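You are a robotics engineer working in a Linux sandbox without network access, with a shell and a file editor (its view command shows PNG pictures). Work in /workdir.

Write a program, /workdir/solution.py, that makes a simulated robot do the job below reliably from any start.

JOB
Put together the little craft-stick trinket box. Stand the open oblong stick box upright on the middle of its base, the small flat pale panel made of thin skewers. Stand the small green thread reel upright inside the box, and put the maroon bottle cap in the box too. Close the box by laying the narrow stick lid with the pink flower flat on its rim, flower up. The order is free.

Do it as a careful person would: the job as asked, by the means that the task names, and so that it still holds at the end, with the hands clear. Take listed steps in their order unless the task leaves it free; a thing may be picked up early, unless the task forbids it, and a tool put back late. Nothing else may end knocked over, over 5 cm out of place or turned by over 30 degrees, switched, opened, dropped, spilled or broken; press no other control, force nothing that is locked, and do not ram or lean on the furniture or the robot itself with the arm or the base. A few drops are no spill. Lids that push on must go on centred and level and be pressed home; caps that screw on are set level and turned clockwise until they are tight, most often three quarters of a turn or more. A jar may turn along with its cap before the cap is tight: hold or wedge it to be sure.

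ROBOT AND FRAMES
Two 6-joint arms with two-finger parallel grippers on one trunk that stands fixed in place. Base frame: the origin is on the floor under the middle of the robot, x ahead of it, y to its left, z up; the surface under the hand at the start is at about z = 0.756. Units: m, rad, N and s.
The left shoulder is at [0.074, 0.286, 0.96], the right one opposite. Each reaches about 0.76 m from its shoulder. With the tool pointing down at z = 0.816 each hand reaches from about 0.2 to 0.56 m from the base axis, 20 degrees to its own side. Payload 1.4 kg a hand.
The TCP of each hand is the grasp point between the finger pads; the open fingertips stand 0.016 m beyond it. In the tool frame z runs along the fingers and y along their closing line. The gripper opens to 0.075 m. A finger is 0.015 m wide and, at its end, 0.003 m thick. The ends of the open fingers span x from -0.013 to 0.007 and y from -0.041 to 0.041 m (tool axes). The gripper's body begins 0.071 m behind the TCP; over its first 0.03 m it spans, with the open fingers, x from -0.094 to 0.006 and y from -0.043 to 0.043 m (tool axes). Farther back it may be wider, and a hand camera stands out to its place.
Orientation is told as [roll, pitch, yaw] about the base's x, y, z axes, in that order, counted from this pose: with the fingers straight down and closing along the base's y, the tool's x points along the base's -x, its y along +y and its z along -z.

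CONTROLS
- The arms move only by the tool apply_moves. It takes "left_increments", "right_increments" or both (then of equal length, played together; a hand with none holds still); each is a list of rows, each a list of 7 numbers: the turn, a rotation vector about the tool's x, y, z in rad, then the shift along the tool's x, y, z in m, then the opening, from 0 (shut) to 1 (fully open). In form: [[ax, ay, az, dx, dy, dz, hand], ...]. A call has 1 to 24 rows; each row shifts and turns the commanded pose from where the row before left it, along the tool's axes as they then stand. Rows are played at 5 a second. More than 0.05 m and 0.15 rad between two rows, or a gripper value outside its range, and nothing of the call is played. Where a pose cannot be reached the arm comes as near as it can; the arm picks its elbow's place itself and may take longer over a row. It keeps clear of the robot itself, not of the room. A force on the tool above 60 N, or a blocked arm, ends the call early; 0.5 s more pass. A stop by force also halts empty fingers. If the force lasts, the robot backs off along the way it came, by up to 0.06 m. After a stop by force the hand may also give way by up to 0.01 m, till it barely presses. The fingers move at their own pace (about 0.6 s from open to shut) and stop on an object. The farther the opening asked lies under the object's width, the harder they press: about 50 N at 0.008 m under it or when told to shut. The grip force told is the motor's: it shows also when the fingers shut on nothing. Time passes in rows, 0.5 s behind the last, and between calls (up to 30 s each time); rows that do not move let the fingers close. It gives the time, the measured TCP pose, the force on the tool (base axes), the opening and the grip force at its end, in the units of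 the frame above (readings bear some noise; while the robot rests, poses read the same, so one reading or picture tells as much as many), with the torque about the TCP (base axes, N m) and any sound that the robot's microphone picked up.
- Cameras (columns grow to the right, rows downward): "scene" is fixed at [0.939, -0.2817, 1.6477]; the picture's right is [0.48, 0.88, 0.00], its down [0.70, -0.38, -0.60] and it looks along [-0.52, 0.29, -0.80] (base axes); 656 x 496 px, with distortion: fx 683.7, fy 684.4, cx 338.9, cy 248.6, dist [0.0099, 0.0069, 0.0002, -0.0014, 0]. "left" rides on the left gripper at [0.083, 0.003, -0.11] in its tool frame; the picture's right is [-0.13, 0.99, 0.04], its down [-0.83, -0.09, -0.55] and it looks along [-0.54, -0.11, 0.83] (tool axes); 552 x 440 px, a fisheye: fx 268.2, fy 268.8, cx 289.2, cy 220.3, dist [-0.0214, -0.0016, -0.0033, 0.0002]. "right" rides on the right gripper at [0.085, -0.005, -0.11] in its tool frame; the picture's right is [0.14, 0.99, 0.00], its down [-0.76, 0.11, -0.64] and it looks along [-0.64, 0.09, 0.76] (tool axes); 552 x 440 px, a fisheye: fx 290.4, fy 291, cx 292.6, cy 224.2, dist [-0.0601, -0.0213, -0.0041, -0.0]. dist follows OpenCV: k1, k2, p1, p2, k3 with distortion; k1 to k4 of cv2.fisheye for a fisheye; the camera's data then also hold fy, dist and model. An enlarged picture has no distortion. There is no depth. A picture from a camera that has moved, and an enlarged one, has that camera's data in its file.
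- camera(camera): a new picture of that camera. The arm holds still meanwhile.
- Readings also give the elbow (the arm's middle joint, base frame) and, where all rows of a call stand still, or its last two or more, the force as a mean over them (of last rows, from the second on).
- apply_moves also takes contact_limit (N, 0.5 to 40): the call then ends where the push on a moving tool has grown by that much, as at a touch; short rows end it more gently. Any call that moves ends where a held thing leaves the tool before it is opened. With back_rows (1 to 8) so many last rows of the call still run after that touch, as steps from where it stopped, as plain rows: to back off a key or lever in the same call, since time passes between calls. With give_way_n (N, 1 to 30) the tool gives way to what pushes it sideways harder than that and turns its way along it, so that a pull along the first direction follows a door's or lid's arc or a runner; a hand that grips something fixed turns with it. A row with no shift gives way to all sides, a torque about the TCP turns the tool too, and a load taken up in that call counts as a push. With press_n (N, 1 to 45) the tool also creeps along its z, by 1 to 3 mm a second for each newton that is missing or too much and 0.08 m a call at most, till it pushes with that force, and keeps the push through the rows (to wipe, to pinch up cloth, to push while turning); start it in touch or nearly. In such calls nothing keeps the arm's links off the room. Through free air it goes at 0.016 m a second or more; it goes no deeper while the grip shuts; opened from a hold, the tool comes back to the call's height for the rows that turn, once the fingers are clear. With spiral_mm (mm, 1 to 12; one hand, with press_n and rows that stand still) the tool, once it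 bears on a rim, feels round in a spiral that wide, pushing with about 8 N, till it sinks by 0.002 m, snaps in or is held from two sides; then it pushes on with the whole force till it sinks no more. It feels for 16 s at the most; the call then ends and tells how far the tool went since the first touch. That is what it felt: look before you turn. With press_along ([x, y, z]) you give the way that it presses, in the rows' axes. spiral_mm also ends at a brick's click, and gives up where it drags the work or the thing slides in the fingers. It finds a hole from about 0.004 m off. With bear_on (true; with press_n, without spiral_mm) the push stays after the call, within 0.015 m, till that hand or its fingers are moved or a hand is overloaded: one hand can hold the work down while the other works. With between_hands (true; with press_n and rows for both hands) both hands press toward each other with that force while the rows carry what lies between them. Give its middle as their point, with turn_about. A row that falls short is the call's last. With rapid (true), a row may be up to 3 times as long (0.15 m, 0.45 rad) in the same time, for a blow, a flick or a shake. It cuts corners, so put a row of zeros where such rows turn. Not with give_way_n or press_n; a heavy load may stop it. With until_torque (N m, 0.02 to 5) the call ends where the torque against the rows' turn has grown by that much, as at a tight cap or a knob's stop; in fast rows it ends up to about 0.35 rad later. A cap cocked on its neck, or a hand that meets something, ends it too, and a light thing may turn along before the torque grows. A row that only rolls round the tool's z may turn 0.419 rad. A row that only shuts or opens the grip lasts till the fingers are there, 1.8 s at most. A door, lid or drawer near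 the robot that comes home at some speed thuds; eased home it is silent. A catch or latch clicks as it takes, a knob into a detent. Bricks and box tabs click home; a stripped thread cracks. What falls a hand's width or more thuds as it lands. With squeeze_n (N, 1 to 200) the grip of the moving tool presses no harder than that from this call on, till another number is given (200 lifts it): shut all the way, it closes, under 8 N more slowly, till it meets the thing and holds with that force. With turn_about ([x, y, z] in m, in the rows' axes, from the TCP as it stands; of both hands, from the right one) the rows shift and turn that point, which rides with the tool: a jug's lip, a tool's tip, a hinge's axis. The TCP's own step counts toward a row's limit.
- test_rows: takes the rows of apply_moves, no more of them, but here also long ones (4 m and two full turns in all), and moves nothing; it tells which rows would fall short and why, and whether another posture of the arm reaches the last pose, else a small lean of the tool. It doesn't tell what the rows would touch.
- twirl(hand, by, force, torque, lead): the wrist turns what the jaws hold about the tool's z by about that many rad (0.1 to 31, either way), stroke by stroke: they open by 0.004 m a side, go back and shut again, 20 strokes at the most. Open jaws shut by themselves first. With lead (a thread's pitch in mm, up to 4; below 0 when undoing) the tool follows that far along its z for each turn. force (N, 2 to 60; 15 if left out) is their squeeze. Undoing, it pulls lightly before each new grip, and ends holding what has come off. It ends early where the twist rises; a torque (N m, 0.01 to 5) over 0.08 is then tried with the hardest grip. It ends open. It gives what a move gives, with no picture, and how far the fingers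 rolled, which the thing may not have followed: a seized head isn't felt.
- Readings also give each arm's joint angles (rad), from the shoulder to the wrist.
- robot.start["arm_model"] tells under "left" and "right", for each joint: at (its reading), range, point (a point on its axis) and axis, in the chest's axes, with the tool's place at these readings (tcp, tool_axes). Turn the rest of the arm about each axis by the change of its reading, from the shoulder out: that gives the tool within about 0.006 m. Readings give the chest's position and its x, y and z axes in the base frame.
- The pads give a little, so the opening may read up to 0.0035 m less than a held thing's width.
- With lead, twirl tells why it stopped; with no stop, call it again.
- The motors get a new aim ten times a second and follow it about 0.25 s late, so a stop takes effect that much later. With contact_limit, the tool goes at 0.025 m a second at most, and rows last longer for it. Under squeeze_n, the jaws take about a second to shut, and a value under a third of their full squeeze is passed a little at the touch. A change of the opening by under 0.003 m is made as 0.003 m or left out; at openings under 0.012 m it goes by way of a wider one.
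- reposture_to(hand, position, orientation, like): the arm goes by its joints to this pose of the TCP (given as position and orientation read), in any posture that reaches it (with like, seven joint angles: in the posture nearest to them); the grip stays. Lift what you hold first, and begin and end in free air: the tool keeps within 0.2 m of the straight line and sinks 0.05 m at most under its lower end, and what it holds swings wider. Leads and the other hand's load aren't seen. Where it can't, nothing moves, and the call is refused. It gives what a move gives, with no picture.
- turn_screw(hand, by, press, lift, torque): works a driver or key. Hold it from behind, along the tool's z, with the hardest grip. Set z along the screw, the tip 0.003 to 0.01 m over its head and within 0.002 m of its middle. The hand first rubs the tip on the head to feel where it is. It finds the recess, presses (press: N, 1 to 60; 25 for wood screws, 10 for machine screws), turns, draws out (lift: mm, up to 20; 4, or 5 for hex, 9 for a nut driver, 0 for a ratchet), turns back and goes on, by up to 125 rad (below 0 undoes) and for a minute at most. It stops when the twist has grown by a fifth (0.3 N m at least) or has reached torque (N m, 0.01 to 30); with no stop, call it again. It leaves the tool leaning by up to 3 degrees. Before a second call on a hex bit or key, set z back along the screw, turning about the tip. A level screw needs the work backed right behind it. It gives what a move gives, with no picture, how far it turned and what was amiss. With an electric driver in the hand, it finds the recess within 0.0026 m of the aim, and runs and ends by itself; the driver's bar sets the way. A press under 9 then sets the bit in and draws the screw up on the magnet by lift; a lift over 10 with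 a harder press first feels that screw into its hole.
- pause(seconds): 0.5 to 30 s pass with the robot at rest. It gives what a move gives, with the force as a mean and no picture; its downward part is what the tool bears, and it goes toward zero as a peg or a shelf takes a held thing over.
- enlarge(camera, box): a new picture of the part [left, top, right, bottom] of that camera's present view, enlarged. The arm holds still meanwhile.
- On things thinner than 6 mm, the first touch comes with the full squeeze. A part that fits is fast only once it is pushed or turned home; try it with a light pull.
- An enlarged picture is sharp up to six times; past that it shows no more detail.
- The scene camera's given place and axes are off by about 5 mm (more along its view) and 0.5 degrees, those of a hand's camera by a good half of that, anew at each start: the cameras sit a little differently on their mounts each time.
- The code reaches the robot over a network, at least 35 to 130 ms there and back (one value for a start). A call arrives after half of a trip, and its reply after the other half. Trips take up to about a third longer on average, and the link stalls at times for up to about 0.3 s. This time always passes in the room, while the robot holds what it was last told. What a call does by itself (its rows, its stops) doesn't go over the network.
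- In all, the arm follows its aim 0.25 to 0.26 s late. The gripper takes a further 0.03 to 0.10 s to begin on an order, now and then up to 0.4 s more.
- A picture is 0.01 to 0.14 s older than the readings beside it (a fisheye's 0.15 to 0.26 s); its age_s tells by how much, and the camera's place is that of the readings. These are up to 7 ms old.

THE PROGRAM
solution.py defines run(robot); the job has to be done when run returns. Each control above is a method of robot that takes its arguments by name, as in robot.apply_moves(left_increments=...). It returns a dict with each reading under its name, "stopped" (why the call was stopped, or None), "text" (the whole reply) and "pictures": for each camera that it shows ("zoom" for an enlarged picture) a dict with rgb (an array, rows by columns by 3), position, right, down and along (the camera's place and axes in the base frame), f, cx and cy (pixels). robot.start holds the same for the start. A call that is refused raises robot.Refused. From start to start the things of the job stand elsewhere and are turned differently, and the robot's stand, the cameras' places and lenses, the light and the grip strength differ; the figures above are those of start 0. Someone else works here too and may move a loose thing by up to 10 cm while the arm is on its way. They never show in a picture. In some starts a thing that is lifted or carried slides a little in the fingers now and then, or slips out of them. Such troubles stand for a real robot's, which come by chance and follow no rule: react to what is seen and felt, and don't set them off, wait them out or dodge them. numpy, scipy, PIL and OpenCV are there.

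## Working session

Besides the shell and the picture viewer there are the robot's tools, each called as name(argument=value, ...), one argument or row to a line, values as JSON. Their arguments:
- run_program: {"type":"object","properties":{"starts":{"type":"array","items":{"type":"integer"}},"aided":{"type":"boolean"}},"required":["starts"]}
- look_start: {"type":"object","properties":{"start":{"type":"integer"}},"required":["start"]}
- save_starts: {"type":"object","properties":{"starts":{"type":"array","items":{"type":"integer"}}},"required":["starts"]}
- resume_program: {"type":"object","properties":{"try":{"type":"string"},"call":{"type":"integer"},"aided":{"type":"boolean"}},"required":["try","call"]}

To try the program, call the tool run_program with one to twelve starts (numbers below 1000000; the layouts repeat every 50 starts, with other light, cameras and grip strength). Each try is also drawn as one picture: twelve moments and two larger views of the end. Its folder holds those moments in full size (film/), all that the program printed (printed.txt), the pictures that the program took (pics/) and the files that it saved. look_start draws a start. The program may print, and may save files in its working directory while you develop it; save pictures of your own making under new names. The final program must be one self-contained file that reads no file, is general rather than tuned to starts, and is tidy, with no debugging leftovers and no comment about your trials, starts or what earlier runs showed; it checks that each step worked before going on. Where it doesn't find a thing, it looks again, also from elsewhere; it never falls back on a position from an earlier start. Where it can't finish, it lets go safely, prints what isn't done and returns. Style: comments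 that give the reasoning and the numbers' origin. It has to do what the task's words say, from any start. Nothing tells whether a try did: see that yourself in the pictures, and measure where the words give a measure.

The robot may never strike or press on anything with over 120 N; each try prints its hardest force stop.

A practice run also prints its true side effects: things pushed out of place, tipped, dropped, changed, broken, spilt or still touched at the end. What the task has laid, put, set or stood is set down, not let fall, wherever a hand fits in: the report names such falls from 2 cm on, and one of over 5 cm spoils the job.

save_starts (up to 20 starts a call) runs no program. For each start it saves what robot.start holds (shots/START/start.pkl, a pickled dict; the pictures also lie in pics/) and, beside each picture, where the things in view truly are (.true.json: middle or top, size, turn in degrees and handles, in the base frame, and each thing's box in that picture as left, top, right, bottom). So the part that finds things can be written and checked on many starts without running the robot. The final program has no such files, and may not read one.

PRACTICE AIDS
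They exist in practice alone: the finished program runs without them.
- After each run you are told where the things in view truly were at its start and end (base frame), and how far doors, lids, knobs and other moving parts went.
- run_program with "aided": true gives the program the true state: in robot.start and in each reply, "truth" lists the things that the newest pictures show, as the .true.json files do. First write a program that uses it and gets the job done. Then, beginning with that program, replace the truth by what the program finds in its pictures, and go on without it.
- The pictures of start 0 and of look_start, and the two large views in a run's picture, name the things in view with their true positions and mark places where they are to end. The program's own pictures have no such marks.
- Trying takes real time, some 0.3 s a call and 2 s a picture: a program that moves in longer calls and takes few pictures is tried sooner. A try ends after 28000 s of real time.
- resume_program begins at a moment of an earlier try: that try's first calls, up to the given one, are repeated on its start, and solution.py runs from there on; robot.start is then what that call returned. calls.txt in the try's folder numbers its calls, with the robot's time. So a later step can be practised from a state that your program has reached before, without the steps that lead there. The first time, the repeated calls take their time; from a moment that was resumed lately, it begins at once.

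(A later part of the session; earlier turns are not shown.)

```bash
cd /workdir && cat > dev/ov.sh <<'E'
#!/bin/bash
# overview of a run's log
grep -E "MOVE|PRINT|inside|at seat|TEXT|bias|False|gap .* expected|opened|seat cost" /workdir/runs/$1/log.txt | grep -v "bias.*False" | sed -E 's/esttilt/et/; s/ +/ /g; s/([0-9]\.[0-9])[0-9]{5,}/\1/g' | cut -c1-${2:-150}
E
chmod +x dev/ov.sh; dev/ov.sh 016_start7; echo; dev/ov.sh 016_start12 | head -32
```

```text
[8 7s] MOVE box to [ 46. -14.] right lean 0 gap 0.075 cost 14.5 [ 2. 0. 44.]
[12 21s] bias right [ 6. -6. -6.] shift [ 29.1 -51.6 -7.1] True
[12 21s] PRINT Looking again, since the box is not where it was.
[21 29s] MOVE box to [ 46. -14.] right lean 20 gap 0.075 cost 14.6 [-3.6 0. 45.4]
[44 58s] gap 65.1 expected 65.2
[46 59s] seat cost 0.0 [ 460. -140. 760.] 105
[62 76s] at seat [-0.2 -0.5 0.4 -0.3 -0.1 0.2] | true [ 459.8 -138. 751. ] yaw 105 tilt 0 err [-1.6 -2.1 1. ] et 0.3
[64 78s] opened 74.3 of 74.1
[78 92s] MOVE cap to box left lean 40 gap 0.016 cost 4.3 [-8.8 16.5 22.3]
[99 123s] gap 2.4 expected 3.3
[101 124s] seat cost 2.3 [-19.5 0. 9. ] -110
[106 131s] seat cost 1.8 [-19.5 0. 9. ] -110
[137 146s] hold cap 2.4 False | true [ 465. -151. 768.] yaw -83 tilt 3 err [-7.9 -7.2 11.3] et 1.5
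[140 148s] hold cap 2.4 False | true [ 466. -155. 774.] yaw -82 tilt 1 err [-7.8 -7.3 10. ] et 0.5
[146 150s] hold cap 2.4 False | true [ 466. -160. 771.] yaw -83 tilt 2 err [-6.2 -5.3 8.6] et 0.3
[149 152s] hold cap 2.4 False | true [ 466. -160. 765.] yaw -83 tilt 2 err [-5.5 -4.7 9.5] et 0.1
[152 153s] hold cap 2.4 False | true [ 469. -164. 769.] yaw -83 tilt 1 err [-6. -4. 8.2] et 0.7
[155 154s] hold cap 2.4 False | true [ 469. -164. 766.] yaw -83 tilt 1 err [-7.2 -6. 8.8] et 0.3
[158 155s] hold cap 2.4 False | true [ 469. -164. 766.] yaw -83 tilt 1 err [-8.2 -6.7 8. ] et 0.2
[161 156s] hold cap 2.4 False | true [ 469. -165. 763.] yaw -84 tilt 1 err [-8.4 -6.5 8.9] et 0.1
[164 157s] hold cap 2.4 False | true [ 468. -165. 760.] yaw -83 tilt 0 err [-8.4 -7. 8.4] et 0.1
[164 157s] at seat [-0.1 -0. -0.4 0.1 -0. 0.1] | true [ 468. -165. 760.] yaw -83 tilt 0 err [-8.4 -7. 8.4] et 0.1
[166 160s] opened 8.3 of 9.4
[170 165s] opened 9.6 of 9.4
[192 192s] inside cap [-17.3 0.2 5. ] 0
[192 192s] MOVE reel to box left lean 30 gap 0.048 cost 4.6 [-6.3 0. 30.4]
[221 228s] gap 31.2 expected 31.5
[223 229s] seat cost 2.5 [19.5 0. 12. ] 180
[227 234s] seat cost 2.8 [19.5 0. 12. ] 180
[261 250s] hold reel 31.2 False | true [ 456. -125. 763.] yaw -100 tilt 0 err [-1.7 -6.8 7.8] et 0.3
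[261 250s] at seat [-1.5 0.4 -0.8 0.3 0. 0.1] | true [ 456. -125. 763.] yaw -100 tilt 0 err [-1.7 -6.8 7.8] et 0.3
[262 251s] opened 35.2 of 35.1
[294 284s] MOVE cap to box right lean 20 gap 0.016 cost 2.5 [-3.6 16.5 22.9]
[300 289s] PRINT Looking again, since the cap is not where it was.
[363 373s] MOVE cap to box right lean 20 gap 0.016 cost 5.9 [-3.6 16.5 22.9]
[370 379s] PRINT Looking again, since the cap is not where it was.
[433 465s] MOVE cap to box right lean 10 gap 0.016 cost 1005.6 [-0.8 16.5 22.5]
[433 465s] PRINT Giving up, since no hand can take the cap where it belongs.
[446 474s] PRINT Not done: the box does not stand on the middle of its base.
[446 474s] PRINT Not done: the cap is not in its place in the box.
[446 474s] PRINT Not done: the reel is not in its place in the box.
[446 474s] PRINT Not done: the lid does not lie flat on the box.

[8 6s] MOVE box to panel left lean 30 gap 0.024 cost 10.0 [43.5 6.2 50.4]
[13 22s] bias left [6. 6. 6.] shift [14.2 18.1 8.5] True
[13 22s] PRINT Looking again, since the box is not where it was.
[22 31s] MOVE box to panel left lean 30 gap 0.024 cost 11.3 [-42.4 6.3 50.4]
[46 64s] gap 8.2 expected 8.7
[48 65s] seat cost 0.0 [0. 0. 7.] 180
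[53 66s] bias left [10.8 24.5 14.9] shift [-1.8 7.2 12.3] True
[57 71s] seat cost 0.0 [0. 0. 7.] 180
[70 77s] at seat [ 1. 0.8 0.3 -0.3 -0. -0.1] | true [527.2 132.6 777. ] yaw -6 tilt 1 err [-3.2 3.8 0.5] et 0.3
[71 78s] opened 17.3 of 17.2
[85 91s] MOVE cap to box left lean 20 gap 0.016 cost 2.5 [-3.6 16.5 22.9]
[108 121s] gap 3.4 expected 3.3
[110 122s] seat cost 0.0 [-19.5 0. 9. ] -80
[115 129s] seat cost 0.0 [-19.5 0. 9. ] -80
[167 153s] at seat [ -6.9 -0.4 -43.8 1. -2.3 3.3] | true [521. 115. 816.] yaw 144 tilt 7 err [-3.3 7.7 6.5] et 0.7
[169 155s] seat cost 1.2 [500. 240. 760.] 75
[185 172s] at seat [-0.7 -1.2 -3.3 0.2 -0.3 -0.3] | true [516. 238. 769.] yaw -53 tilt 10 err [ 3.4 4.2 -2.7] et 0.3
[186 174s] opened 10.2 of 10.3
[191 178s] PRINT Looking again, since something is in the way of the cap.
[199 184s] MOVE cap to box left lean 30 gap 0.016 cost 3.4 [-6.3 16.5 22.9]
[221 215s] gap 0.0 expected 3.3
[222 216s] PRINT Looking again, since the fingers did not get the cap.
[230 223s] MOVE cap to box left lean 10 gap 0.016 cost 2.7 [-0.8 16.5 22.5]
[233 237s] PRINT Looking again, since the cap is farther off than it seemed.
[241 243s] MOVE cap to box left lean 10 gap 0.016 cost 2.9 [ -0.8 -16.5 22.5]
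[244 257s] PRINT Looking again, since the cap is farther off than it seemed.
[252 264s] MOVE cap to box left lean 20 gap 0.016 cost 3.2 [ -3.6 -16.5 22.9]
[300 308s] gap 3.7 expected 3.3
[302 310s] seat cost 0.8 [-19.5 0. 9. ] 80
[306 312s] seat cost 0.8 [-19.5 0. 9. ] 80
[337 328s] hold cap 3.7 False | true [500. 138. 810.] yaw 20 tilt 1 err [ 1.4 4.7 -0.8] et 1.8
[370 342s] hold cap 3.7 False | true [496. 140. 786.] yaw 20 tilt 0 err [ 2.5 4.3 -0.7] et 0.1
```

```bash
cd /workdir && sed -n '/^\[106 /,/^\[166 /p' runs/016_start7/log.txt | grep -v "fit " | sed -E 's/ +/ /g; s/lead.*//' | cut -c1-120 | head -64; sed -n '/^\[262 /,/^\[300 /p' runs/016_start7/log.txt | sed -E 's/ +/ /g' | cut -c1-140
```

```text
[106 131s] look box | true [ 458.8 -138. 751. ] yaw 105 tilt 0 err [-6.1 -2.7 6.1] esttilt 0.0
[106 131s] bias left [-11.3 -4.4 -2.9] shift [-5.1 -2.7 -0.4] False
[106 131s] seat cost 1.8 [-19.5 0. 9. ] -110
[108 135s] hold cap 2.4 True | true [ 464. -150. 805.] yaw -84 tilt 1 err [-7.9 -5.9 8.5] esttilt 0.2
[109 135s] look box | true [ 458.8 -138. 751. ] yaw 105 tilt 0 err [-7.4 -7.2 9. ] esttilt 0.0
[110 135s] hold cap 2.4 True | true [ 464. -150. 805.] yaw -84 tilt 1 err [-7.7 -5.9 8.5] esttilt 0.5
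[110 135s] miss [ -1.1 -3.3 -44.5 0.1 0.5 0.3] press 1.4 stalls 0 
[112 136s] look box | true [ 458.8 -138. 751. ] yaw 105 tilt 0 err [-5.4 -8.8 8.2] esttilt 0.0
[113 136s] hold cap 2.4 True | true [ 463. -151. 803.] yaw -84 tilt 1 err [-7.9 -6.4 9.3] esttilt 0.1
[113 136s] miss [ 2. -3.4 -44.1 -0. -0.1 -0.2] press -0.8 stalls 0 
[115 138s] look box | true [ 458.8 -138. 751. ] yaw 105 tilt 0 err [-6.3 -8.2 8.2] esttilt 0.0
[116 138s] hold cap 2.4 True | true [ 466. -155. 804.] yaw -84 tilt 1 err [-7.8 -6.3 9. ] esttilt 0.3
[116 138s] miss [ -2. 0.9 -44.7 0.3 0. 0.6] press 0.7 stalls 0 
[118 139s] look box | true [ 458.8 -138. 751. ] yaw 105 tilt 0 err [-6.7 -8.3 8.3] esttilt 0.0
[119 139s] hold cap 2.4 True | true [ 464. -155. 804.] yaw -83 tilt 1 err [-8. -6. 9.] esttilt 0.1
[119 139s] miss [ -0. 0.8 -44.7 0.1 0. 0.3] press 1.0 stalls 0 
[121 140s] look box | true [ 458.8 -138. 751. ] yaw 105 tilt 0 err [-6.9 -8.3 7.9] esttilt 0.0
[122 140s] hold cap 2.4 True | true [ 463. -153. 793.] yaw -83 tilt 2 err [-8.1 -6.9 9.1] esttilt 0.3
[122 140s] miss [ 0.8 -0.2 -34.3 -0.2 -0.2 0.4] press -1.3 stalls 0 
[124 141s] look box | true [ 458.8 -138. 751. ] yaw 105 tilt 0 err [-4.9 -8.3 8.9] esttilt 0.0
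[125 141s] hold cap 2.4 True | true [ 464. -155. 789.] yaw -83 tilt 1 err [-6.6 -5.8 9.5] esttilt 0.2
[125 141s] miss [ 0.5 0.5 -29.5 0.1 0.2 0.4] press 1.8 stalls 0 
[127 143s] look box | true [ 458.8 -138. 751. ] yaw 105 tilt 0 err [-4.1 -7.5 7.8] esttilt 0.0
[128 143s] hold cap 2.4 True | true [ 465. -156. 785.] yaw -82 tilt 1 err [-7.3 -5.2 8.5] esttilt 0.9
[128 143s] miss [ 0.7 1.8 -25.7 0. -0.9 -0.6] press 1.7 stalls 0 
[130 144s] look box | true [ 458.8 -138. 751. ] yaw 105 tilt 0 err [-4.1 -6.4 9.4] esttilt 0.0
[131 144s] hold cap 2.4 True | true [ 465. -154. 779.] yaw -83 tilt 1 err [-4.9 -4.7 10. ] esttilt 2.2
[131 144s] miss [ -0.5 -0.3 -19.7 -0.3 2.1 0.6] press -1.4 stalls 0 
[133 145s] look box | true [ 458.8 -138. 751. ] yaw 105 tilt 0 err [-3.1 -7.1 7.7] esttilt 0.0
[134 145s] hold cap 2.4 True | true [ 468. -157. 788.] yaw -82 tilt 1 err [-6.2 -4.7 8.5] esttilt 0.8
[134 145s] miss [ -1.4 -0.8 -28.8 0.2 -0.8 -0.8] press 2.5 stalls 0 
[136 146s] look box | true [ 458.8 -138. 751. ] yaw 105 tilt 0 err [-6.6 -8.8 9.3] esttilt 0.0
[137 146s] hold cap 2.4 False | true [ 465. -151. 768.] yaw -83 tilt 3 err [-7.9 -7.2 11.3] esttilt 1.5
[137 146s] miss [ -1.3 -2. -10.3 -1.3 -0.9 0.3] press -6.9 stalls 0 
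[139 148s] look box | true [ 458.8 -138. 751. ] yaw 105 tilt 0 err [-5.9 -9. 9. ] esttilt 0.0
[140 148s] hold cap 2.4 False | true [ 466. -155. 774.] yaw -82 tilt 1 err [-7.8 -7.3 10. ] esttilt 0.5
[140 148s] miss [ 0.1 -3.7 -14.9 0.5 0.1 -0.6] press 0.4 stalls 0 
[142 149s] look box | true [ 458.8 -138. 751. ] yaw 105 tilt 0 err [ -5.1 -10. 8.7] esttilt 0.0
[143 149s] hold cap 2.4 True | true [ 467. -159. 780.] yaw -83 tilt 1 err [-7.8 -6.1 7.9] esttilt 1.4
[143 149s] miss [ 0.1 -1.9 -19.1 0.4 1.3 -0.6] press 3.4 stalls 0 
[145 150s] look box | true [ 459.8 -139. 751. ] yaw 105 tilt 0 err [-4.6 -7.5 7.4] esttilt 0.0
[146 150s] hold cap 2.4 False | true [ 466. -160. 771.] yaw -83 tilt 2 err [-6.2 -5.3 8.6] esttilt 0.3
[146 150s] miss [ 0.2 1.3 -12.3 -0.2 0.2 -0. ] press -0.0 stalls 0 
[148 152s] look box | true [ 459.8 -140. 751. ] yaw 105 tilt 0 err [-3.2 -7.5 8.4] esttilt 0.0
[149 152s] hold cap 2.4 False | true [ 466. -160. 765.] yaw -83 tilt 2 err [-5.5 -4.7 9.5] esttilt 0.1
[149 152s] miss [ 1.1 -1.6 -6.1 0. -0.1 -0.1] press 2.2 stalls 0 
[151 153s] look box | true [ 459.8 -143. 751. ] yaw 105 tilt 0 err [-2.7 -6.3 8.6] esttilt 0.0
[152 153s] hold cap 2.4 False | true [ 469. -164. 769.] yaw -83 tilt 1 err [-6. -4. 8.2] esttilt 0.7
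[152 153s] miss [-0.6 -0.3 -8.4 0.6 0.4 -0.3] press 3.3 stalls 1 
[154 154s] look box | true [ 459.8 -144. 751. ] yaw 105 tilt 0 err [-4.3 -7.5 7.5] esttilt 0.0
[155 154s] hold cap 2.4 False | true [ 469. -164. 766.] yaw -83 tilt 1 err [-7.2 -6. 8.8] esttilt 0.3
[155 154s] miss [-1.2 -0.4 -7.2 0.3 0.2 -0.3] press 2.7 stalls 0 
[157 155s] look box | true [ 459.8 -144. 751. ] yaw 105 tilt 0 err [-4.1 -8.3 7.3] esttilt 0.0
[158 155s] hold cap 2.4 False | true [ 469. -164. 766.] yaw -83 tilt 1 err [-8.2 -6.7 8. ] esttilt 0.2
[158 155s] miss [-0.2 -0.6 -6.6 0.2 -0. -0.4] press 3.7 stalls 1 
[160 156s] look box | true [ 459.8 -144. 751. ] yaw 105 tilt 0 err [-5.3 -8.8 7.9] esttilt 0.0
[161 156s] hold cap 2.4 False | true [ 469. -165. 763.] yaw -84 tilt 1 err [-8.4 -6.5 8.9] esttilt 0.1
[161 156s] miss [-1.3 -0.2 -4. 0.1 -0. 0.2] press 3.9 stalls 0 
[163 157s] look box | true [ 460.8 -144. 751. ] yaw 105 tilt 0 err [-6.2 -9.2 8. ] esttilt 0.0
[164 157s] hold cap 2.4 False | true [ 468. -165. 760.] yaw -83 tilt 0 err [-8.4 -7. 8.4] esttilt 0.1
[164 157s] miss [-0.1 -0. -0.4 0.1 -0. 0.1] press 3.9 stalls 0 
[164 157s] at seat [-0.1 -0. -0.4 0.1 -0. 0.1] | true [ 468. -165. 760.] yaw -83 tilt 0 err [-8.4 -7. 8.4] esttilt 0.1
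[166 160s] opened 8.399999999999999 of 9.4
[262 251s] opened 35.2 of 35.199999999999996
[274 268s] fit lid 0 0.8 [ 3.4 -2. 4. 0.1 0.1 1.7] #159
[275 268s] fit box 0 0.91 [ 0.2 -0.2 0.3 -0.3 0.2 -0. ] #160
[276 268s] fit panel 0 0.86 [ 0.7 -1.1 1.3 -0.4 -0.4 0. ] #161
[277 268s] fit reel 0 0.32 [ 1.7 -0.2 -1.6 0. 0. 0. ] #162
[277 268s] fit reel 1 0.35 [ 1.7 -0.5 -1.2 -0.1 0.8 0. ] #163
[278 268s] fit reel 0 0.28 [ 2.3 -0.3 -1.6 -0. 0. -0. ] #164
[278 268s] fit reel 1 0.37 [ 2. 2.5 -4.8 -10.5 -9.2 -0. ] #165
[279 268s] fit reel 0 0.55 [ 2.1 -1.5 0.8 -0. 0. -0. ] #166
[279 268s] fit reel 1 0.42 [ 0.8 0.2 -3.5 -6.9 -1.4 0. ] #167
[280 268s] fit cap 0 0.37 [-0.8 -0.2 -1.8 -0. -0. 0. ] #168
[280 268s] fit cap 1 0.42 [-0.4 -1.8 -0.9 -3.5 -1. -0. ] #169
[281 268s] fit cap 0 0.23 [ 1.1 -3. 1.1 0. 0. -0. ] #170
[281 268s] fit cap 1 0.25 [ 1. -1.2 0.2 5.2 1. -0. ] #171
[282 268s] fit cap 0 0.23 [ 1.2 1.7 -1.5 -0. -0. 0. ] #172
[282 268s] fit cap 1 0.33 [ 5.3 3.1 2. -1.9 -3.2 0. ] #173
[282 268s] survey panel | true [513.5 -10.4 751. ] yaw -134 tilt 0 err [5.2 4.4 9. ] esttilt 0.0
[282 268s] survey box | true [ 459.8 -145. 751. ] yaw 105 tilt 0 err [4.9 2.2 9. ] esttilt 0.0
[282 268s] survey lid | true [ 372.2 -159.8 751. ] yaw 106 tilt 0 err [0.3 2.5 9. ] esttilt 0.0
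[282 268s] survey reel | true [ 456. -125. 760.] yaw -100 tilt 0 err [344. 34.1 -0. ] esttilt 0.0
[285 281s] search box [(0.53, [0.0, 0.0, 0.0]), (0.51, [-1.0, 4.0, -12.0]), (0.48, [4.0, -5.0, 12.0])] #174
[286 281s] fit box 0 0.99 [-0.2 0.2 -0.1 0. 0.1 -0.5] #175
[286 281s] look box | true [ 459.8 -145. 751. ] yaw 105 tilt 0 err [-3.7 0.1 1.9] esttilt 0.0
[286 281s] bias right [-8.6 -2.2 -7.1] shift [-0.1 0.1 -0.1] False
[287 281s] search cap [(0.14, [11.0, -3.0, -12.0]), (0.13, [-8.0, -10.0, -12.0]), (0.13, [-8.0, -10.0, 0.0])] #176
[288 281s] fit cap 0 0.17 [-1.7 -5.5 -0.4 0. -0. 0. ] #177
[288 281s] fit cap 1 0.17 [-1.6 -5.3 -0.3 1. -0.3 -0. ] #178
[289 281s] fit cap 0 0.18 [-0.7 -0.3 0. 0. -0. -0. ] #179
[289 281s] fit cap 1 0.18 [-0.9 -0.3 0.1 0.1 -0.2 -0. ] #180
[290 281s] fit cap 0 0.29 [-2.5 -1.1 2. 0. 0. -0. ] #181
[290 281s] fit cap 1 0.19 [-3.4 -0.8 0.4 0.3 -0.6 0. ] #182
[291 281s] fit cap 0 0.24 [-0.7 -2. 0. 0. -0. 0. ] #183
[291 281s] fit cap 1 0.24 [-0.6 -1.8 -0. 0.4 -0.1 0. ] #184
[293 284s] search cap [(0.42, [0.0, 10.0, 12.0]), (0.4, [-2.0, 10.0, 0.0]), (0.23, [-112.0, 30.0, 12.0])] #185
[294 284s] fit cap 0 1.0 [ 0.4 -4.6 1. 0. -0. 0. ] #186
[294 284s] look cap | true [ 466. -164. 760.] yaw -85 tilt 0 err [-3.3 -0.5 5.9] esttilt 0.0
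[294 284s] fill plan: stay 1009.1 move 1000.0
[294 284s] MOVE cap to box right lean 20 gap 0.016 cost 2.5 [-3.6 16.5 22.9]
[296 289s] search cap [(0.29, [-40.0, 47.0, 12.0]), (0.26, [-35.0, 53.0, 0.0]), (0.22, [-97.0, 36.0, -12.0])] #187
[297 289s] fit cap 0 0.1 [-0.2 -0.2 -0.3 -0. -0. -0. ] #188
[297 289s] fit cap 1 0.07 [ 1.8 0. -5.6 0.5 4.7 0. ] #189
[298 289s] fit cap 0 0.18 [ 2.2 -0.5 -3.8 0. 0. -0. ] #190
[298 289s] fit cap 1 0.17 [ 1.3 -1.2 -1.9 1.9 1.6 0. ] #191
[299 289s] fit cap 0 0.12 [ 0. -4.1 4.8 0. 0. -0. ] #192
[299 289s] fit cap 1 0.11 [-0.3 -2.6 1.3 0.6 -0.5 -0. ] #193
[300 289s] fit cap 0 0.12 [-0.7 -0.2 0.1 0. -0. -0. ] #194
```

```bash
cd /workdir; wc -l src/*.py; cat src/a_head.py src/c_things.py
```

```text
   91 src/a_head.py
  266 src/b_vision.py
  103 src/c_things.py
  276 src/d_arm.py
  304 src/e_plan.py
  498 src/f_job.py
 1538 total
"""Puts the craft-stick trinket box together."""
from collections import namedtuple

import cv2
import numpy as np
from scipy.spatial import ConvexHull
from scipy.spatial.transform import Rotation

MM = 0.001
DEG = np.pi / 180
UP = np.array([0.0, 0.0, 1.0])


class Trouble(Exception):
    """A step did not work out; the job looks at the table again and goes on from what it sees."""


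class Stuck(Exception):
    """There is no way to go on."""


# ---------------------------------------------------------------- poses (4 x 4 matrices)

def turn(vector):
    return cv2.Rodrigues(np.asarray(vector, float))[0]


def turn_of(R):
    return Rotation.from_matrix(R[:3, :3]).as_rotvec()


def pose(place=(0, 0, 0), R=np.eye(3)):
    T = np.eye(4)
    T[:3, :3], T[:3, 3] = R, place
    return T


def flat(x, y, z=0.0, yaw=0.0):
    return pose((x, y, z), turn(UP * yaw))


def inv(T):
    return pose(-T[:3, :3].T @ T[:3, 3], T[:3, :3].T)


def apply(T, points):
    return np.asarray(points) @ T[:3, :3].T + T[:3, 3]


def carried(poses, points):
    """The points as each of a stack of poses places them."""
    return points @ poses[..., :3, :3].swapaxes(-1, -2) + poses[..., None, :3, 3]


def nudge(T, step):
    """T shifted by step[:3] and turned about its own origin by step[3:], along the outer axes."""
    return pose(T[:3, 3] + step[:3], turn(step[3:]) @ T[:3, :3])


def step_to(T, goal):
    return np.r_[goal[:3, 3] - T[:3, 3], turn_of(goal[:3, :3] @ T[:3, :3].T)]


def raised(T, height):
    return pose(T[:3, 3] + UP * height, T[:3, :3])


def yaw_of(T):
    return np.arctan2(T[1, 0] - T[0, 1], T[0, 0] + T[1, 1])


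def tilt_of(T):
    return np.arccos(np.clip(T[2, 2], -1, 1))


def levelled(T):
    return flat(*T[:3, 3], yaw_of(T))


def apart(A, B):
    return np.linalg.norm(A[:2, 3] - B[:2, 3])


def wrap(angle, period=2 * np.pi):
    return (angle + period / 2) % period - period / 2


def ramp(value, low, high):
    return np.clip((value - low) / (high - low), 0, 1)


# ---------------------------------------------------------------- the things (mm, measured in enlarged pictures)
# Each frame has its origin under the middle of the thing, x along its length and z up.

class Thing:
    """`patches` are points that should have a colour, as (map, none, full, point); `body` is a
    list of point sets whose hulls fill the thing; `spin` is the turn after which it looks alike."""

    def __init__(self, name, outline, patches, body, spin):
        self.name, self.outline, self.patches, self.spin = name, outline, patches, spin
        self.solids = [solid(part) for part in body]
        self.body = [np.array(part) * MM for part in body]
        self.corners = np.vstack(self.body)
        self.radius, self.height = np.hypot(*self.corners.T[:2]).max(), self.corners[:, 2].max()
        self.yaws = np.arange(0, spin, 8 * DEG) if spin else [0.0]
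        grid = np.mgrid[-64:65:8, -64:65:8, 1:2].reshape(3, -1).T * MM
        self.footprint = np.vstack([self.corners, grid[(grid @ self.solids[0][:, :3].T + self.solids[0][:, 3] < 0).all(1)]])


def patches(colour, none, full, points):
    return [(colour, none, full, point) for point in points]


def sides(corners):
    return zip(corners, corners[1:] + corners[:1])


# The box is a little wider at its +x end. Its long rim sticks lie on the short ones.
BOX_OUTSIDE = [(-50.5, -29.5), (44.8, -35.0), (49.8, 35.0), (-44.3, 29.7)]
BOX_INSIDE = [(-41.1, -21.5), (37.1, -26.0), (40.7, 25.9), (-36.5, 21.5)]
BOX_FLOOR, BOX_SEAT, BOX_TOP = 9.0, 43.8, 45.3
BOX_WELL = solid(prism(BOX_INSIDE, -100, 200))
BOX_WALLS = [solid(prism(outer + inner, 0, BOX_TOP)) for outer, inner in zip(sides(BOX_OUTSIDE), sides(BOX_INSIDE))]


def make_box():
    edges = []
    for k, (outer, inner) in enumerate(zip(sides(BOX_OUTSIDE), sides(BOX_INSIDE))):
        top, count = (BOX_SEAT, 14) if k % 2 else (BOX_TOP, 22)
        edges += line(*outer, top - 1.4, top, "yellow", count, 9.5)
        edges += line(*inner[::-1], top - 0.4, top, "yellow", count, 2)
    for x, y in ((-41.0, 25.3), (47.3, 30.3), (-47.5, -25.6), (41.7, -30.5)):
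        edges += arc((x, y), 4.5, BOX_TOP - 1.4, BOX_TOP, "yellow", 5, np.array([-50, 50]) + 180 * (x < 0))
    rim = [edge[1] for side in sides(list((np.array(BOX_OUTSIDE) + BOX_INSIDE) / 2))
           for edge in line(*side, BOX_TOP, BOX_TOP, None, 5, 5)]
    inside = [(x, y, BOX_TOP) for x in (-25, 0, 25) for y in (-12, 12)]
    return Thing("box", Outline(edges), patches("yellow", 0.15, 0.3, rim) + patches("paper", 1, 0, inside),
                 [prism(BOX_OUTSIDE, 0, BOX_TOP)], 2 * np.pi)


PANEL_CORNERS = [(-55.8, 40.0), (-51.5, -39.9), (55.8, -40.0), (51.5, 39.9)]
PANEL_TOP = 7.0


def make_panel():
    edges = []
    # Cross sticks stand out near the ends of the long sides, so those stretches are left out.
    for side, low, high, trim in zip(sides(PANEL_CORNERS), (3.2, 4.6) * 2, (6.0, 5.8) * 2, (4, 16) * 2):
        edges += line(*side, low, high, "wood", 24, trim)
    inside = [(x, y, 6) for x in (-42, -14, 14, 42) for y in (-28, 0, 28)]
    around = [(x, y, 6) for x in (-64, 64) for y in (-25, 0, 25)] + [(x, y, 6) for x in (-35, 0, 35) for y in (-49, 49)]
    return Thing("panel", Outline(edges), patches("wood", 0.1, 0.22, inside) + patches("paper", 0, 1, around),
                 [prism(PANEL_CORNERS, 0, PANEL_TOP)], np.pi)


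FLOWER = 30.4, 9.6


def make_lid():
    """A plate of sticks 1.7 thick with a pink stripe at its narrow end and a brown disc at the
    other; the flower stands over the disc, and a stick lies aslant along the +y side."""
    edges = line((-45, -17.5), (45, -23), 0.1, 1.7, "wood", 26, 9) + line((45, 22.2), (-45, 17.9), 0.1, 1.7, "wood", 22, 1)
    for across in (-1, -1 / 3, 1 / 3, 1):
        edges += arc((-44.6, 13.3 * across + 0.2), 4.3, 0.1, 1.7, "wood", 5, (130, 230))
        if across > -1:
            edges += arc((46.5, 18.3 * across - 0.4), 4.3, 0.1, 1.7, "wood", 5, (-50, 50))
    edges += arc((20.8, 1.8), 24.6, 3.8, 3.8, "dark", 10, (210, 300))
    # The pink strips still show when the lid is over the box, where wood on wood does not.
    for a, b, height, count in (((-42.2, 20.4), (-44.5, -16.4), 2.3, 14), ((-41.5, -15.5), (-37.8, 19.5), 3.3, 14),
                                ((-37.9, 20.4), (-42.2, 20.4), 2.3, 3), ((-44.5, -16.5), (-40.5, -16.7), 2.3, 3),
                                ((-20.6, 3.2), (-4.4, -11), 2.5, 8), ((-17.1, 7.4), (-20.6, 3.2), 2.5, 4),
                                ((42.6, -12.6), (40.3, -26.9), 2.3, 6), ((40.3, -27.2), (46.8, -27.5), 2.3, 4),
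                                ((46.8, -27.5), (47.8, -12), 2.3, 6)):
        edges += line(a, b, height, height, "pink", count, 1.2)
    flower = [(FLOWER[0] + x, FLOWER[1] + 0.93 * y, z + 0.37 * y) for x, y, _ in ring((0, 0), 22, 0, 12) for z in (18.6, 21.6)]
    stick = prism([(-36, 22), (-36, 12), (4, 8), (4, 19)], 2, 7)
    plate = prism([(-49, -17.5), (51, -24), (51, 22.2), (-49, 20.5)], 0, 3)
    colours = (patches("pink", 0.1, 0.3, ring(FLOWER, 12, 19, 10))
               + patches("wood", 0.1, 0.25, [(x, y, 2) for x in (-35, -22, -9) for y in (-12, 0)])
               + patches("paper", 0, 1, [(x, y, 1) for x in (-40, -15) for y in (-27, 29)]))
    return Thing("lid", Outline(edges, [solid(flower + [(4, 13, 18), (52, 30, 20)]), solid(stick)]), colours, [plate, flower], 2 * np.pi)


def make_round(name, colour, radius, height, taper):
    colours = patches(colour, 0.2, 0.4, ring((0, 0), 12, height / 2, 12)) + patches("paper", 0, 1, ring((0, 0), 28, height / 2, 12))
    return Thing(name, Outline(arc((0, 0), radius, 0.2, height - 0.2, colour, 60, taper=taper)), colours,
                 [prism(ring((0, 0), radius, 0, 12), 0, height)], 0)


BOX, PANEL, LID = make_box(), make_panel(), make_lid()
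REEL, CAP = make_round("reel", "green", 16.0, 20.0, 0.1), make_round("cap", "red", 17.5, 12.0, 0.9)
THINGS = BOX, PANEL, LID, REEL, CAP
```

```bash
cd /workdir; cat src/b_vision.py
```

```text
# ---------------------------------------------------------------- pictures

class Picture:
    """A camera picture, white-balanced on the paper that covers the table, with its colour maps."""

    def __init__(self, data):
        self.data, self.f = data, data["f"]
        axes = np.c_[data["right"], data["down"], data["along"]]
        self.pose = pose(data["position"], Rotation.from_matrix(axes).as_matrix())
        self.rgb = (data["rgb"] / self.paper_white(data["rgb"])).astype(np.float32)
        self.size = np.array(self.rgb.shape[1::-1])
        r, g, b = np.moveaxis(self.rgb, 2, 0)
        light = self.rgb.mean(2)
        level = light + 0.1
        colour = np.ptp(self.rgb, axis=2) / level
        # Differences over the light level hardly change in a shadow. Shaded paper keeps over
        # 0.4 of its light and under 0.2 of colour; the palest wood has 0.26 of colour.
        self.maps = {
            "yellow": (r + g) / 2 - b,
            "wood": ((r + g) / 2 - b) / level,
            "green": (g - r) / level + 0.3 * (1 - light),
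            "red": (r - g) / level + 0.3 * (1 - light),
            "pink": (r + b / 2 - 1.5 * g) / level,
            "dark": 1 - light,
            "paper": ramp(light, 0.3, 0.45) * ramp(colour, 0.3, 0.18),
        }

    @staticmethod
    def paper_white(rgb):
        pixels = rgb[::4, ::4].reshape(-1, 3).astype(np.float32) + 1
        light = pixels.mean(1)
        pale = (pixels.max(1) < 1.35 * pixels.min(1)) & (light > 60)
        if pale.sum() < 50:
            return np.full(3, 220.0)
        return np.median(pixels[pale & (light >= np.percentile(light[pale], 60))], axis=0)

    def project(self, points):
        """Pixels of points given in the camera's axes."""
        x, y, z = np.moveaxis(points, -1, 0)
        dist = self.data.get("dist")
        if self.data.get("model") == "fisheye":
            r = np.hypot(x, y) + 1e-12
            angle = np.minimum(np.arctan2(r, z), 1.45)
            scale = angle * np.polyval(np.r_[dist[::-1], 1], angle ** 2) / r
            x, y = x * scale, y * scale
        else:
            x, y = x / np.maximum(z, MM), y / np.maximum(z, MM)
            if dist is not None:
                k1, k2, p1, p2, k3 = dist
                r2 = np.minimum(x * x + y * y, 1)
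                scale = 1 + r2 * (k1 + r2 * (k2 + r2 * k3))
                x, y = (x * scale + 2 * p1 * x * y + p2 * (r2 + 2 * x * x),
                        y * scale + 2 * p2 * x * y + p1 * (r2 + 2 * y * y))
        return np.stack([self.data["cx"] + self.f * x, self.data["cy"] + self.data.get("fy", self.f) * y], -1)

    def shows(self, pixels, border=4):
        return ((pixels > border) & (pixels < self.size - 1 - border)).all(-1)


def sample(image, pixels):
    return cv2.remap(image, pixels.astype(np.float32), None, cv2.INTER_LINEAR, borderMode=cv2.BORDER_REPLICATE)


# ---------------------------------------------------------------- outlines of the things

def stroke(a, b, out, colour, count, trim=0.0, drop=0.0):
    """Outline points from a to b (mm), each as (near, far, out, along, colour). `out` points
    away from the thing. An upright side shows its foot (`near`, lower by `drop`) as the outline
    where it faces the camera, and its top (`far`) where it faces away."""
    a, b = np.array(a, float), np.array(b, float)
    length = np.linalg.norm(b - a)
    along = (b - a) / length
    return [(a + along * s - UP * drop, a + along * s, out, along, colour)
            for s in np.linspace(trim, length - trim, count)]


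def line(a, b, low, high, colour, count, trim=0.0):
    """The level edge of an upright side, the thing on its left."""
    out = np.cross(np.r_[b, 0] - np.r_[a, 0], UP)
    return stroke((*a, high), (*b, high), out / np.linalg.norm(out), colour, count, trim, high - low)


def arc(centre, radius, low, high, colour, count, span=(0, 360), taper=0.0):
    angles = np.linspace(*span, count, endpoint=span[1] - span[0] < 360) * DEG
    return [((*(centre + (radius - taper) * n), low), (*(centre + radius * n), high), (*n, 0), (-n[1], n[0], 0), colour)
            for n in np.c_[np.cos(angles), np.sin(angles)]]


def ring(centre, radius, height, count):
    return [edge[1] for edge in arc(centre, radius, height, height, None, count)]


def prism(corners, low, high):
    return [(x, y, z) for x, y, *_ in corners for z in (low, high)]


def solid(points):
    """The faces of the convex body round these points (mm)."""
    return np.unique(ConvexHull(np.array(points, float) * MM).equations.round(9), axis=0)


def hidden(eye, points, faces, margin=0.0):
    """Which points a convex body hides from the eye."""
    slope = (points - eye) @ faces[:, :3].T
    meet = (margin - faces[:, :3] @ eye - faces[:, 3]) / np.where(np.abs(slope) < 1e-12, 1e-12, slope)
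    return np.where(slope < 0, meet, 0).max(-1).clip(0) < np.where(slope < 0, 1, meet).min(-1).clip(None, 1)


class Outline:
    """Edges of a thing in its own frame, with those of its parts that can hide them."""

    def __init__(self, edges, parts=()):
        near, far, self.normal, self.along, self.colour = map(np.array, zip(*edges))
        self.near, self.far, self.parts = near * MM, far * MM, parts

    def points(self, eye):
        side = self.far - self.near
        outward = self.normal - UP * ((side * self.normal).sum(1) / np.maximum(side[:, 2], 1e-9))[:, None]
        return np.where((((eye - self.near) * outward).sum(1) > 0)[:, None], self.near, self.far)

    def in_view(self, seen, blockers, margin=2 * MM):
        """Which edge points nothing hides; `seen` and the blockers' poses are in the camera's axes."""
        eye = inv(seen)[:3, 3]
        points = self.points(eye)
        clear = np.ones(len(points), bool)
        for faces in self.parts:
            clear &= ~hidden(eye, points, faces)
        for place, faces in blockers:
            clear &= ~hidden(inv(place)[:3, 3], apply(inv(place) @ seen, points), faces, margin)
        return clear


# ---------------------------------------------------------------- finding an outline in a picture

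def search(picture, thing, plane, extent, yaws, blockers=(), cell=2 * MM, count=4):
    """The best poses of a thing that stands on `plane` (camera's axes) within +-extent of its
    origin, as (score, pose in the plane). The picture is redrawn from above at each height at
    which the thing has edges, so that trying a place is only a shift of these views."""
    pad = int(np.ceil((thing.radius + 12 * MM) / cell))
    nx, ny = (int(e / cell) for e in extent)
    grid = np.stack(np.meshgrid(np.arange(-nx - pad, nx + pad + 1), np.arange(-ny - pad, ny + pad + 1),
                                [0], indexing="ij"), -1)[:, :, 0] * cell
    blur = max(0.5, 0.4 * cell * picture.f / np.linalg.norm(plane[:3, 3]))
    layers, views = {}, {}

    def view(colour, point):
        level = round(point[2] / cell)
        if level not in layers:
            points = apply(plane, grid + UP * level * cell)
            pixels = picture.project(points)
            layers[level] = pixels, picture.shows(pixels)
            for place, faces in blockers:
                layers[level][1][hidden(inv(place)[:3, 3], apply(inv(place), points), faces, 3 * MM)] = False
        if (colour, level) not in views:
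            pixels, shown = layers[level]
            values = sample(cv2.GaussianBlur(picture.maps[colour], (0, 0), blur), pixels)
            views[colour, level] = np.where(shown, values, np.float32("nan"))
        i, j = np.round(point[:2] / cell).astype(int) + pad
        return views[colour, level][i:i + 2 * nx + 1, j:j + 2 * ny + 1]

    scores = []
    for yaw in yaws:
        spin, outline = flat(0, 0, 0, yaw), thing.outline
        points = outline.points(inv(plane @ spin)[:3, 3])
        use = np.flatnonzero(outline.in_view(plane @ spin, ()))[::2]
        edges, areas = np.zeros((2, 2 * nx + 1, 2 * ny + 1), np.float32)
        for point, out, colour in zip(apply(spin, points[use]), apply(spin, outline.normal[use]), outline.colour[use]):
            step = view(colour, point - 3 * MM * out) - view(colour, point + 3 * MM * out)
            edges += np.where(step == step, np.clip(step / 0.16, -1, 1), 0.3)
        for colour, low, high, point in thing.patches:
            value = view(colour, apply(spin, np.array(point) * MM))
            areas += np.where(value == value, ramp(value, low, high), 0.5)
        scores.append(edges / len(use) * areas / len(thing.patches))
    best, best_yaw, found = np.max(scores, 0), np.argmax(scores, 0), []
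    for _ in range(count):
        i, j = np.unravel_index(best.argmax(), best.shape)
        found.append((best[i, j], flat((i - nx) * cell, (j - ny) * cell, 0, yaws[best_yaw[i, j]])))
        best[np.hypot(*np.ogrid[-i:2 * nx + 1 - i, -j:2 * ny + 1 - j]) * cell < 0.6 * thing.radius] = -1
    return [(score, place) for score, place in found if score > 0.15]


class Edges:
    """The colour steps that a picture has within `reach` of an outline."""

    def __init__(self, picture, outline, seen, reach, blockers):
        self.picture, self.points = picture, outline.points(inv(seen)[:3, 3])
        pixels, beside, outside = (picture.project(apply(seen, self.points + 0.1 * MM * way))
                                   for way in (0, outline.along, outline.normal))
        along = (beside - pixels) / (np.linalg.norm(beside - pixels, axis=1, keepdims=True) + 1e-12)
        self.across = np.c_[along[:, 1], -along[:, 0]]
        self.across *= np.sign(((outside - pixels) * self.across).sum(1, keepdims=True))
        self.visible = picture.shows(pixels) & outline.in_view(seen, blockers)
        self.pixel = np.median(np.linalg.norm(apply(seen, self.points), axis=1)) / picture.f

        # The thing's own colour, averaged over 1.2 mm on either side, picks the step ...
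        width, most = max(2, round(1.2 * MM / self.pixel)), max(3, round(reach / self.pixel))
        offsets = np.arange(-most - width - 3, most + width + 4)
        lanes = [(pixels + k * max(1, 0.4 * MM / self.pixel) * along)[:, None] + offsets[:, None] * self.across[:, None]
                 for k in (-1, 0, 1)]
        profile = np.zeros(lanes[0].shape[:2], np.float32)
        for colour in set(outline.colour):
            own = outline.colour == colour
            profile[own] = np.mean([sample(picture.maps[colour], lane[own]) for lane in lanes], 0)
        step = cv2.filter2D(profile, -1, np.r_[np.ones(width), 0, -np.ones(width)][None] / width)
        rows = np.arange(len(step))
        at = (step * np.exp(-0.5 * (offsets / (1.2 * most)) ** 2) * (np.abs(offsets) <= most)).argmax(1)
        self.weight = ramp(step[rows, at], 0.04, 0.12) * self.visible

        # ... and the steepest change between the two colours that meet there places it finely.
        at = np.clip(at, width + 3, len(offsets) - width - 4)
        rgb = np.mean([sample(picture.rgb, lane) for lane in lanes], 0)
        blend = np.einsum("nsc,nc->ns", rgb, rgb[rows, at - width] - rgb[rows, at + width])
        slope = cv2.filter2D(blend, -1, np.array([[0.5, 1, 0, -1, -0.5]])).clip(0)
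        slope_near = slope * (np.abs(np.arange(len(offsets)) - at[:, None]) <= max(2, width // 2 + 1))
        at = np.clip(slope_near.argmax(1), 1, len(offsets) - 2)
        a, b, c = (slope[rows, at + k] for k in (-1, 0, 1))
        shift = offsets[at] + np.clip(0.5 * (c - a) / np.maximum(2 * b - a - c, 1e-6), -1, 1)
        self.pixels = pixels + shift[:, None] * self.across

    def misfit(self, seen):
        return ((self.picture.project(apply(seen, self.points)) - self.pixels) * self.across).sum(1) * self.pixel


def spread(*sigmas):
    return np.diag(np.square(sigmas))


def fit(picture, outline, view, guess, doubt, blockers=(), reaches=(5, 4, 3, 2, 1.2, 1.2)):
    """Lays an outline on the picture's edges. `view` leads from the frame of `guess` to the
    camera's axes; `doubt` is the covariance of the step from the guess to the truth. Returns the
    pose, its covariance and the share of the visible outline that lies on an edge."""
    step, prior = np.zeros(6), np.linalg.inv(doubt)
    for reach in np.array(reaches) * MM:
        edges = Edges(picture, outline, view @ nudge(guess, step), reach, blockers)
        misfit, *nearby = (edges.misfit(view @ nudge(guess, step + d)) for d in np.eye(7, 6, -1) * 1e-5)
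        slopes = (nearby - misfit).T / 1e-5
        for power in (1, 2, 2, 2):
            trust = (1 + (misfit / max(reach / 4, 0.7 * edges.pixel)) ** 2) ** -power
            weight = edges.weight * trust / max(0.5 * MM, 1.5 * edges.pixel) ** 2
            certainty = slopes.T @ (slopes * weight[:, None]) + prior
            step = step - np.linalg.solve(certainty, slopes.T @ (weight * misfit) + prior @ step)
            misfit = edges.misfit(view @ nudge(guess, step))
    good = (np.abs(misfit) < max(0.6 * MM, edges.pixel)) & (edges.weight > 0.5)
    # A few visible points fit anywhere, so at least 30 % of the outline counts as visible.
    return nudge(guess, step), np.linalg.inv(certainty), good.sum() / max(edges.visible.sum(), 0.3 * len(good))


class Camera:
    def __init__(self, robot, name):
        self.robot, self.name = robot, name
        self.lens = Picture(robot.start["pictures"][name])

    def whole(self):
        return Picture(self.robot.camera(camera=self.name)["pictures"][self.name])

    def close_up(self, points, margin):
        """An enlarged picture round these points (camera's axes), with some paper about them."""
        pixels = self.lens.project(points).clip(0, self.lens.size)
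        middle = (pixels.min(0) + pixels.max(0)) / 2
        half = np.ptp(pixels, axis=0).max() / 2 + self.lens.f * margin / np.linalg.norm(points.mean(0))
        half = np.clip(half, self.lens.size[1] / 12, self.lens.size[1] / 2)
        middle = middle.clip(half, self.lens.size - half)
        box = [int(v) for v in np.r_[middle - half, middle + half]]
        return Picture(self.robot.enlarge(camera=self.name, box=box)["pictures"]["zoom"])
```

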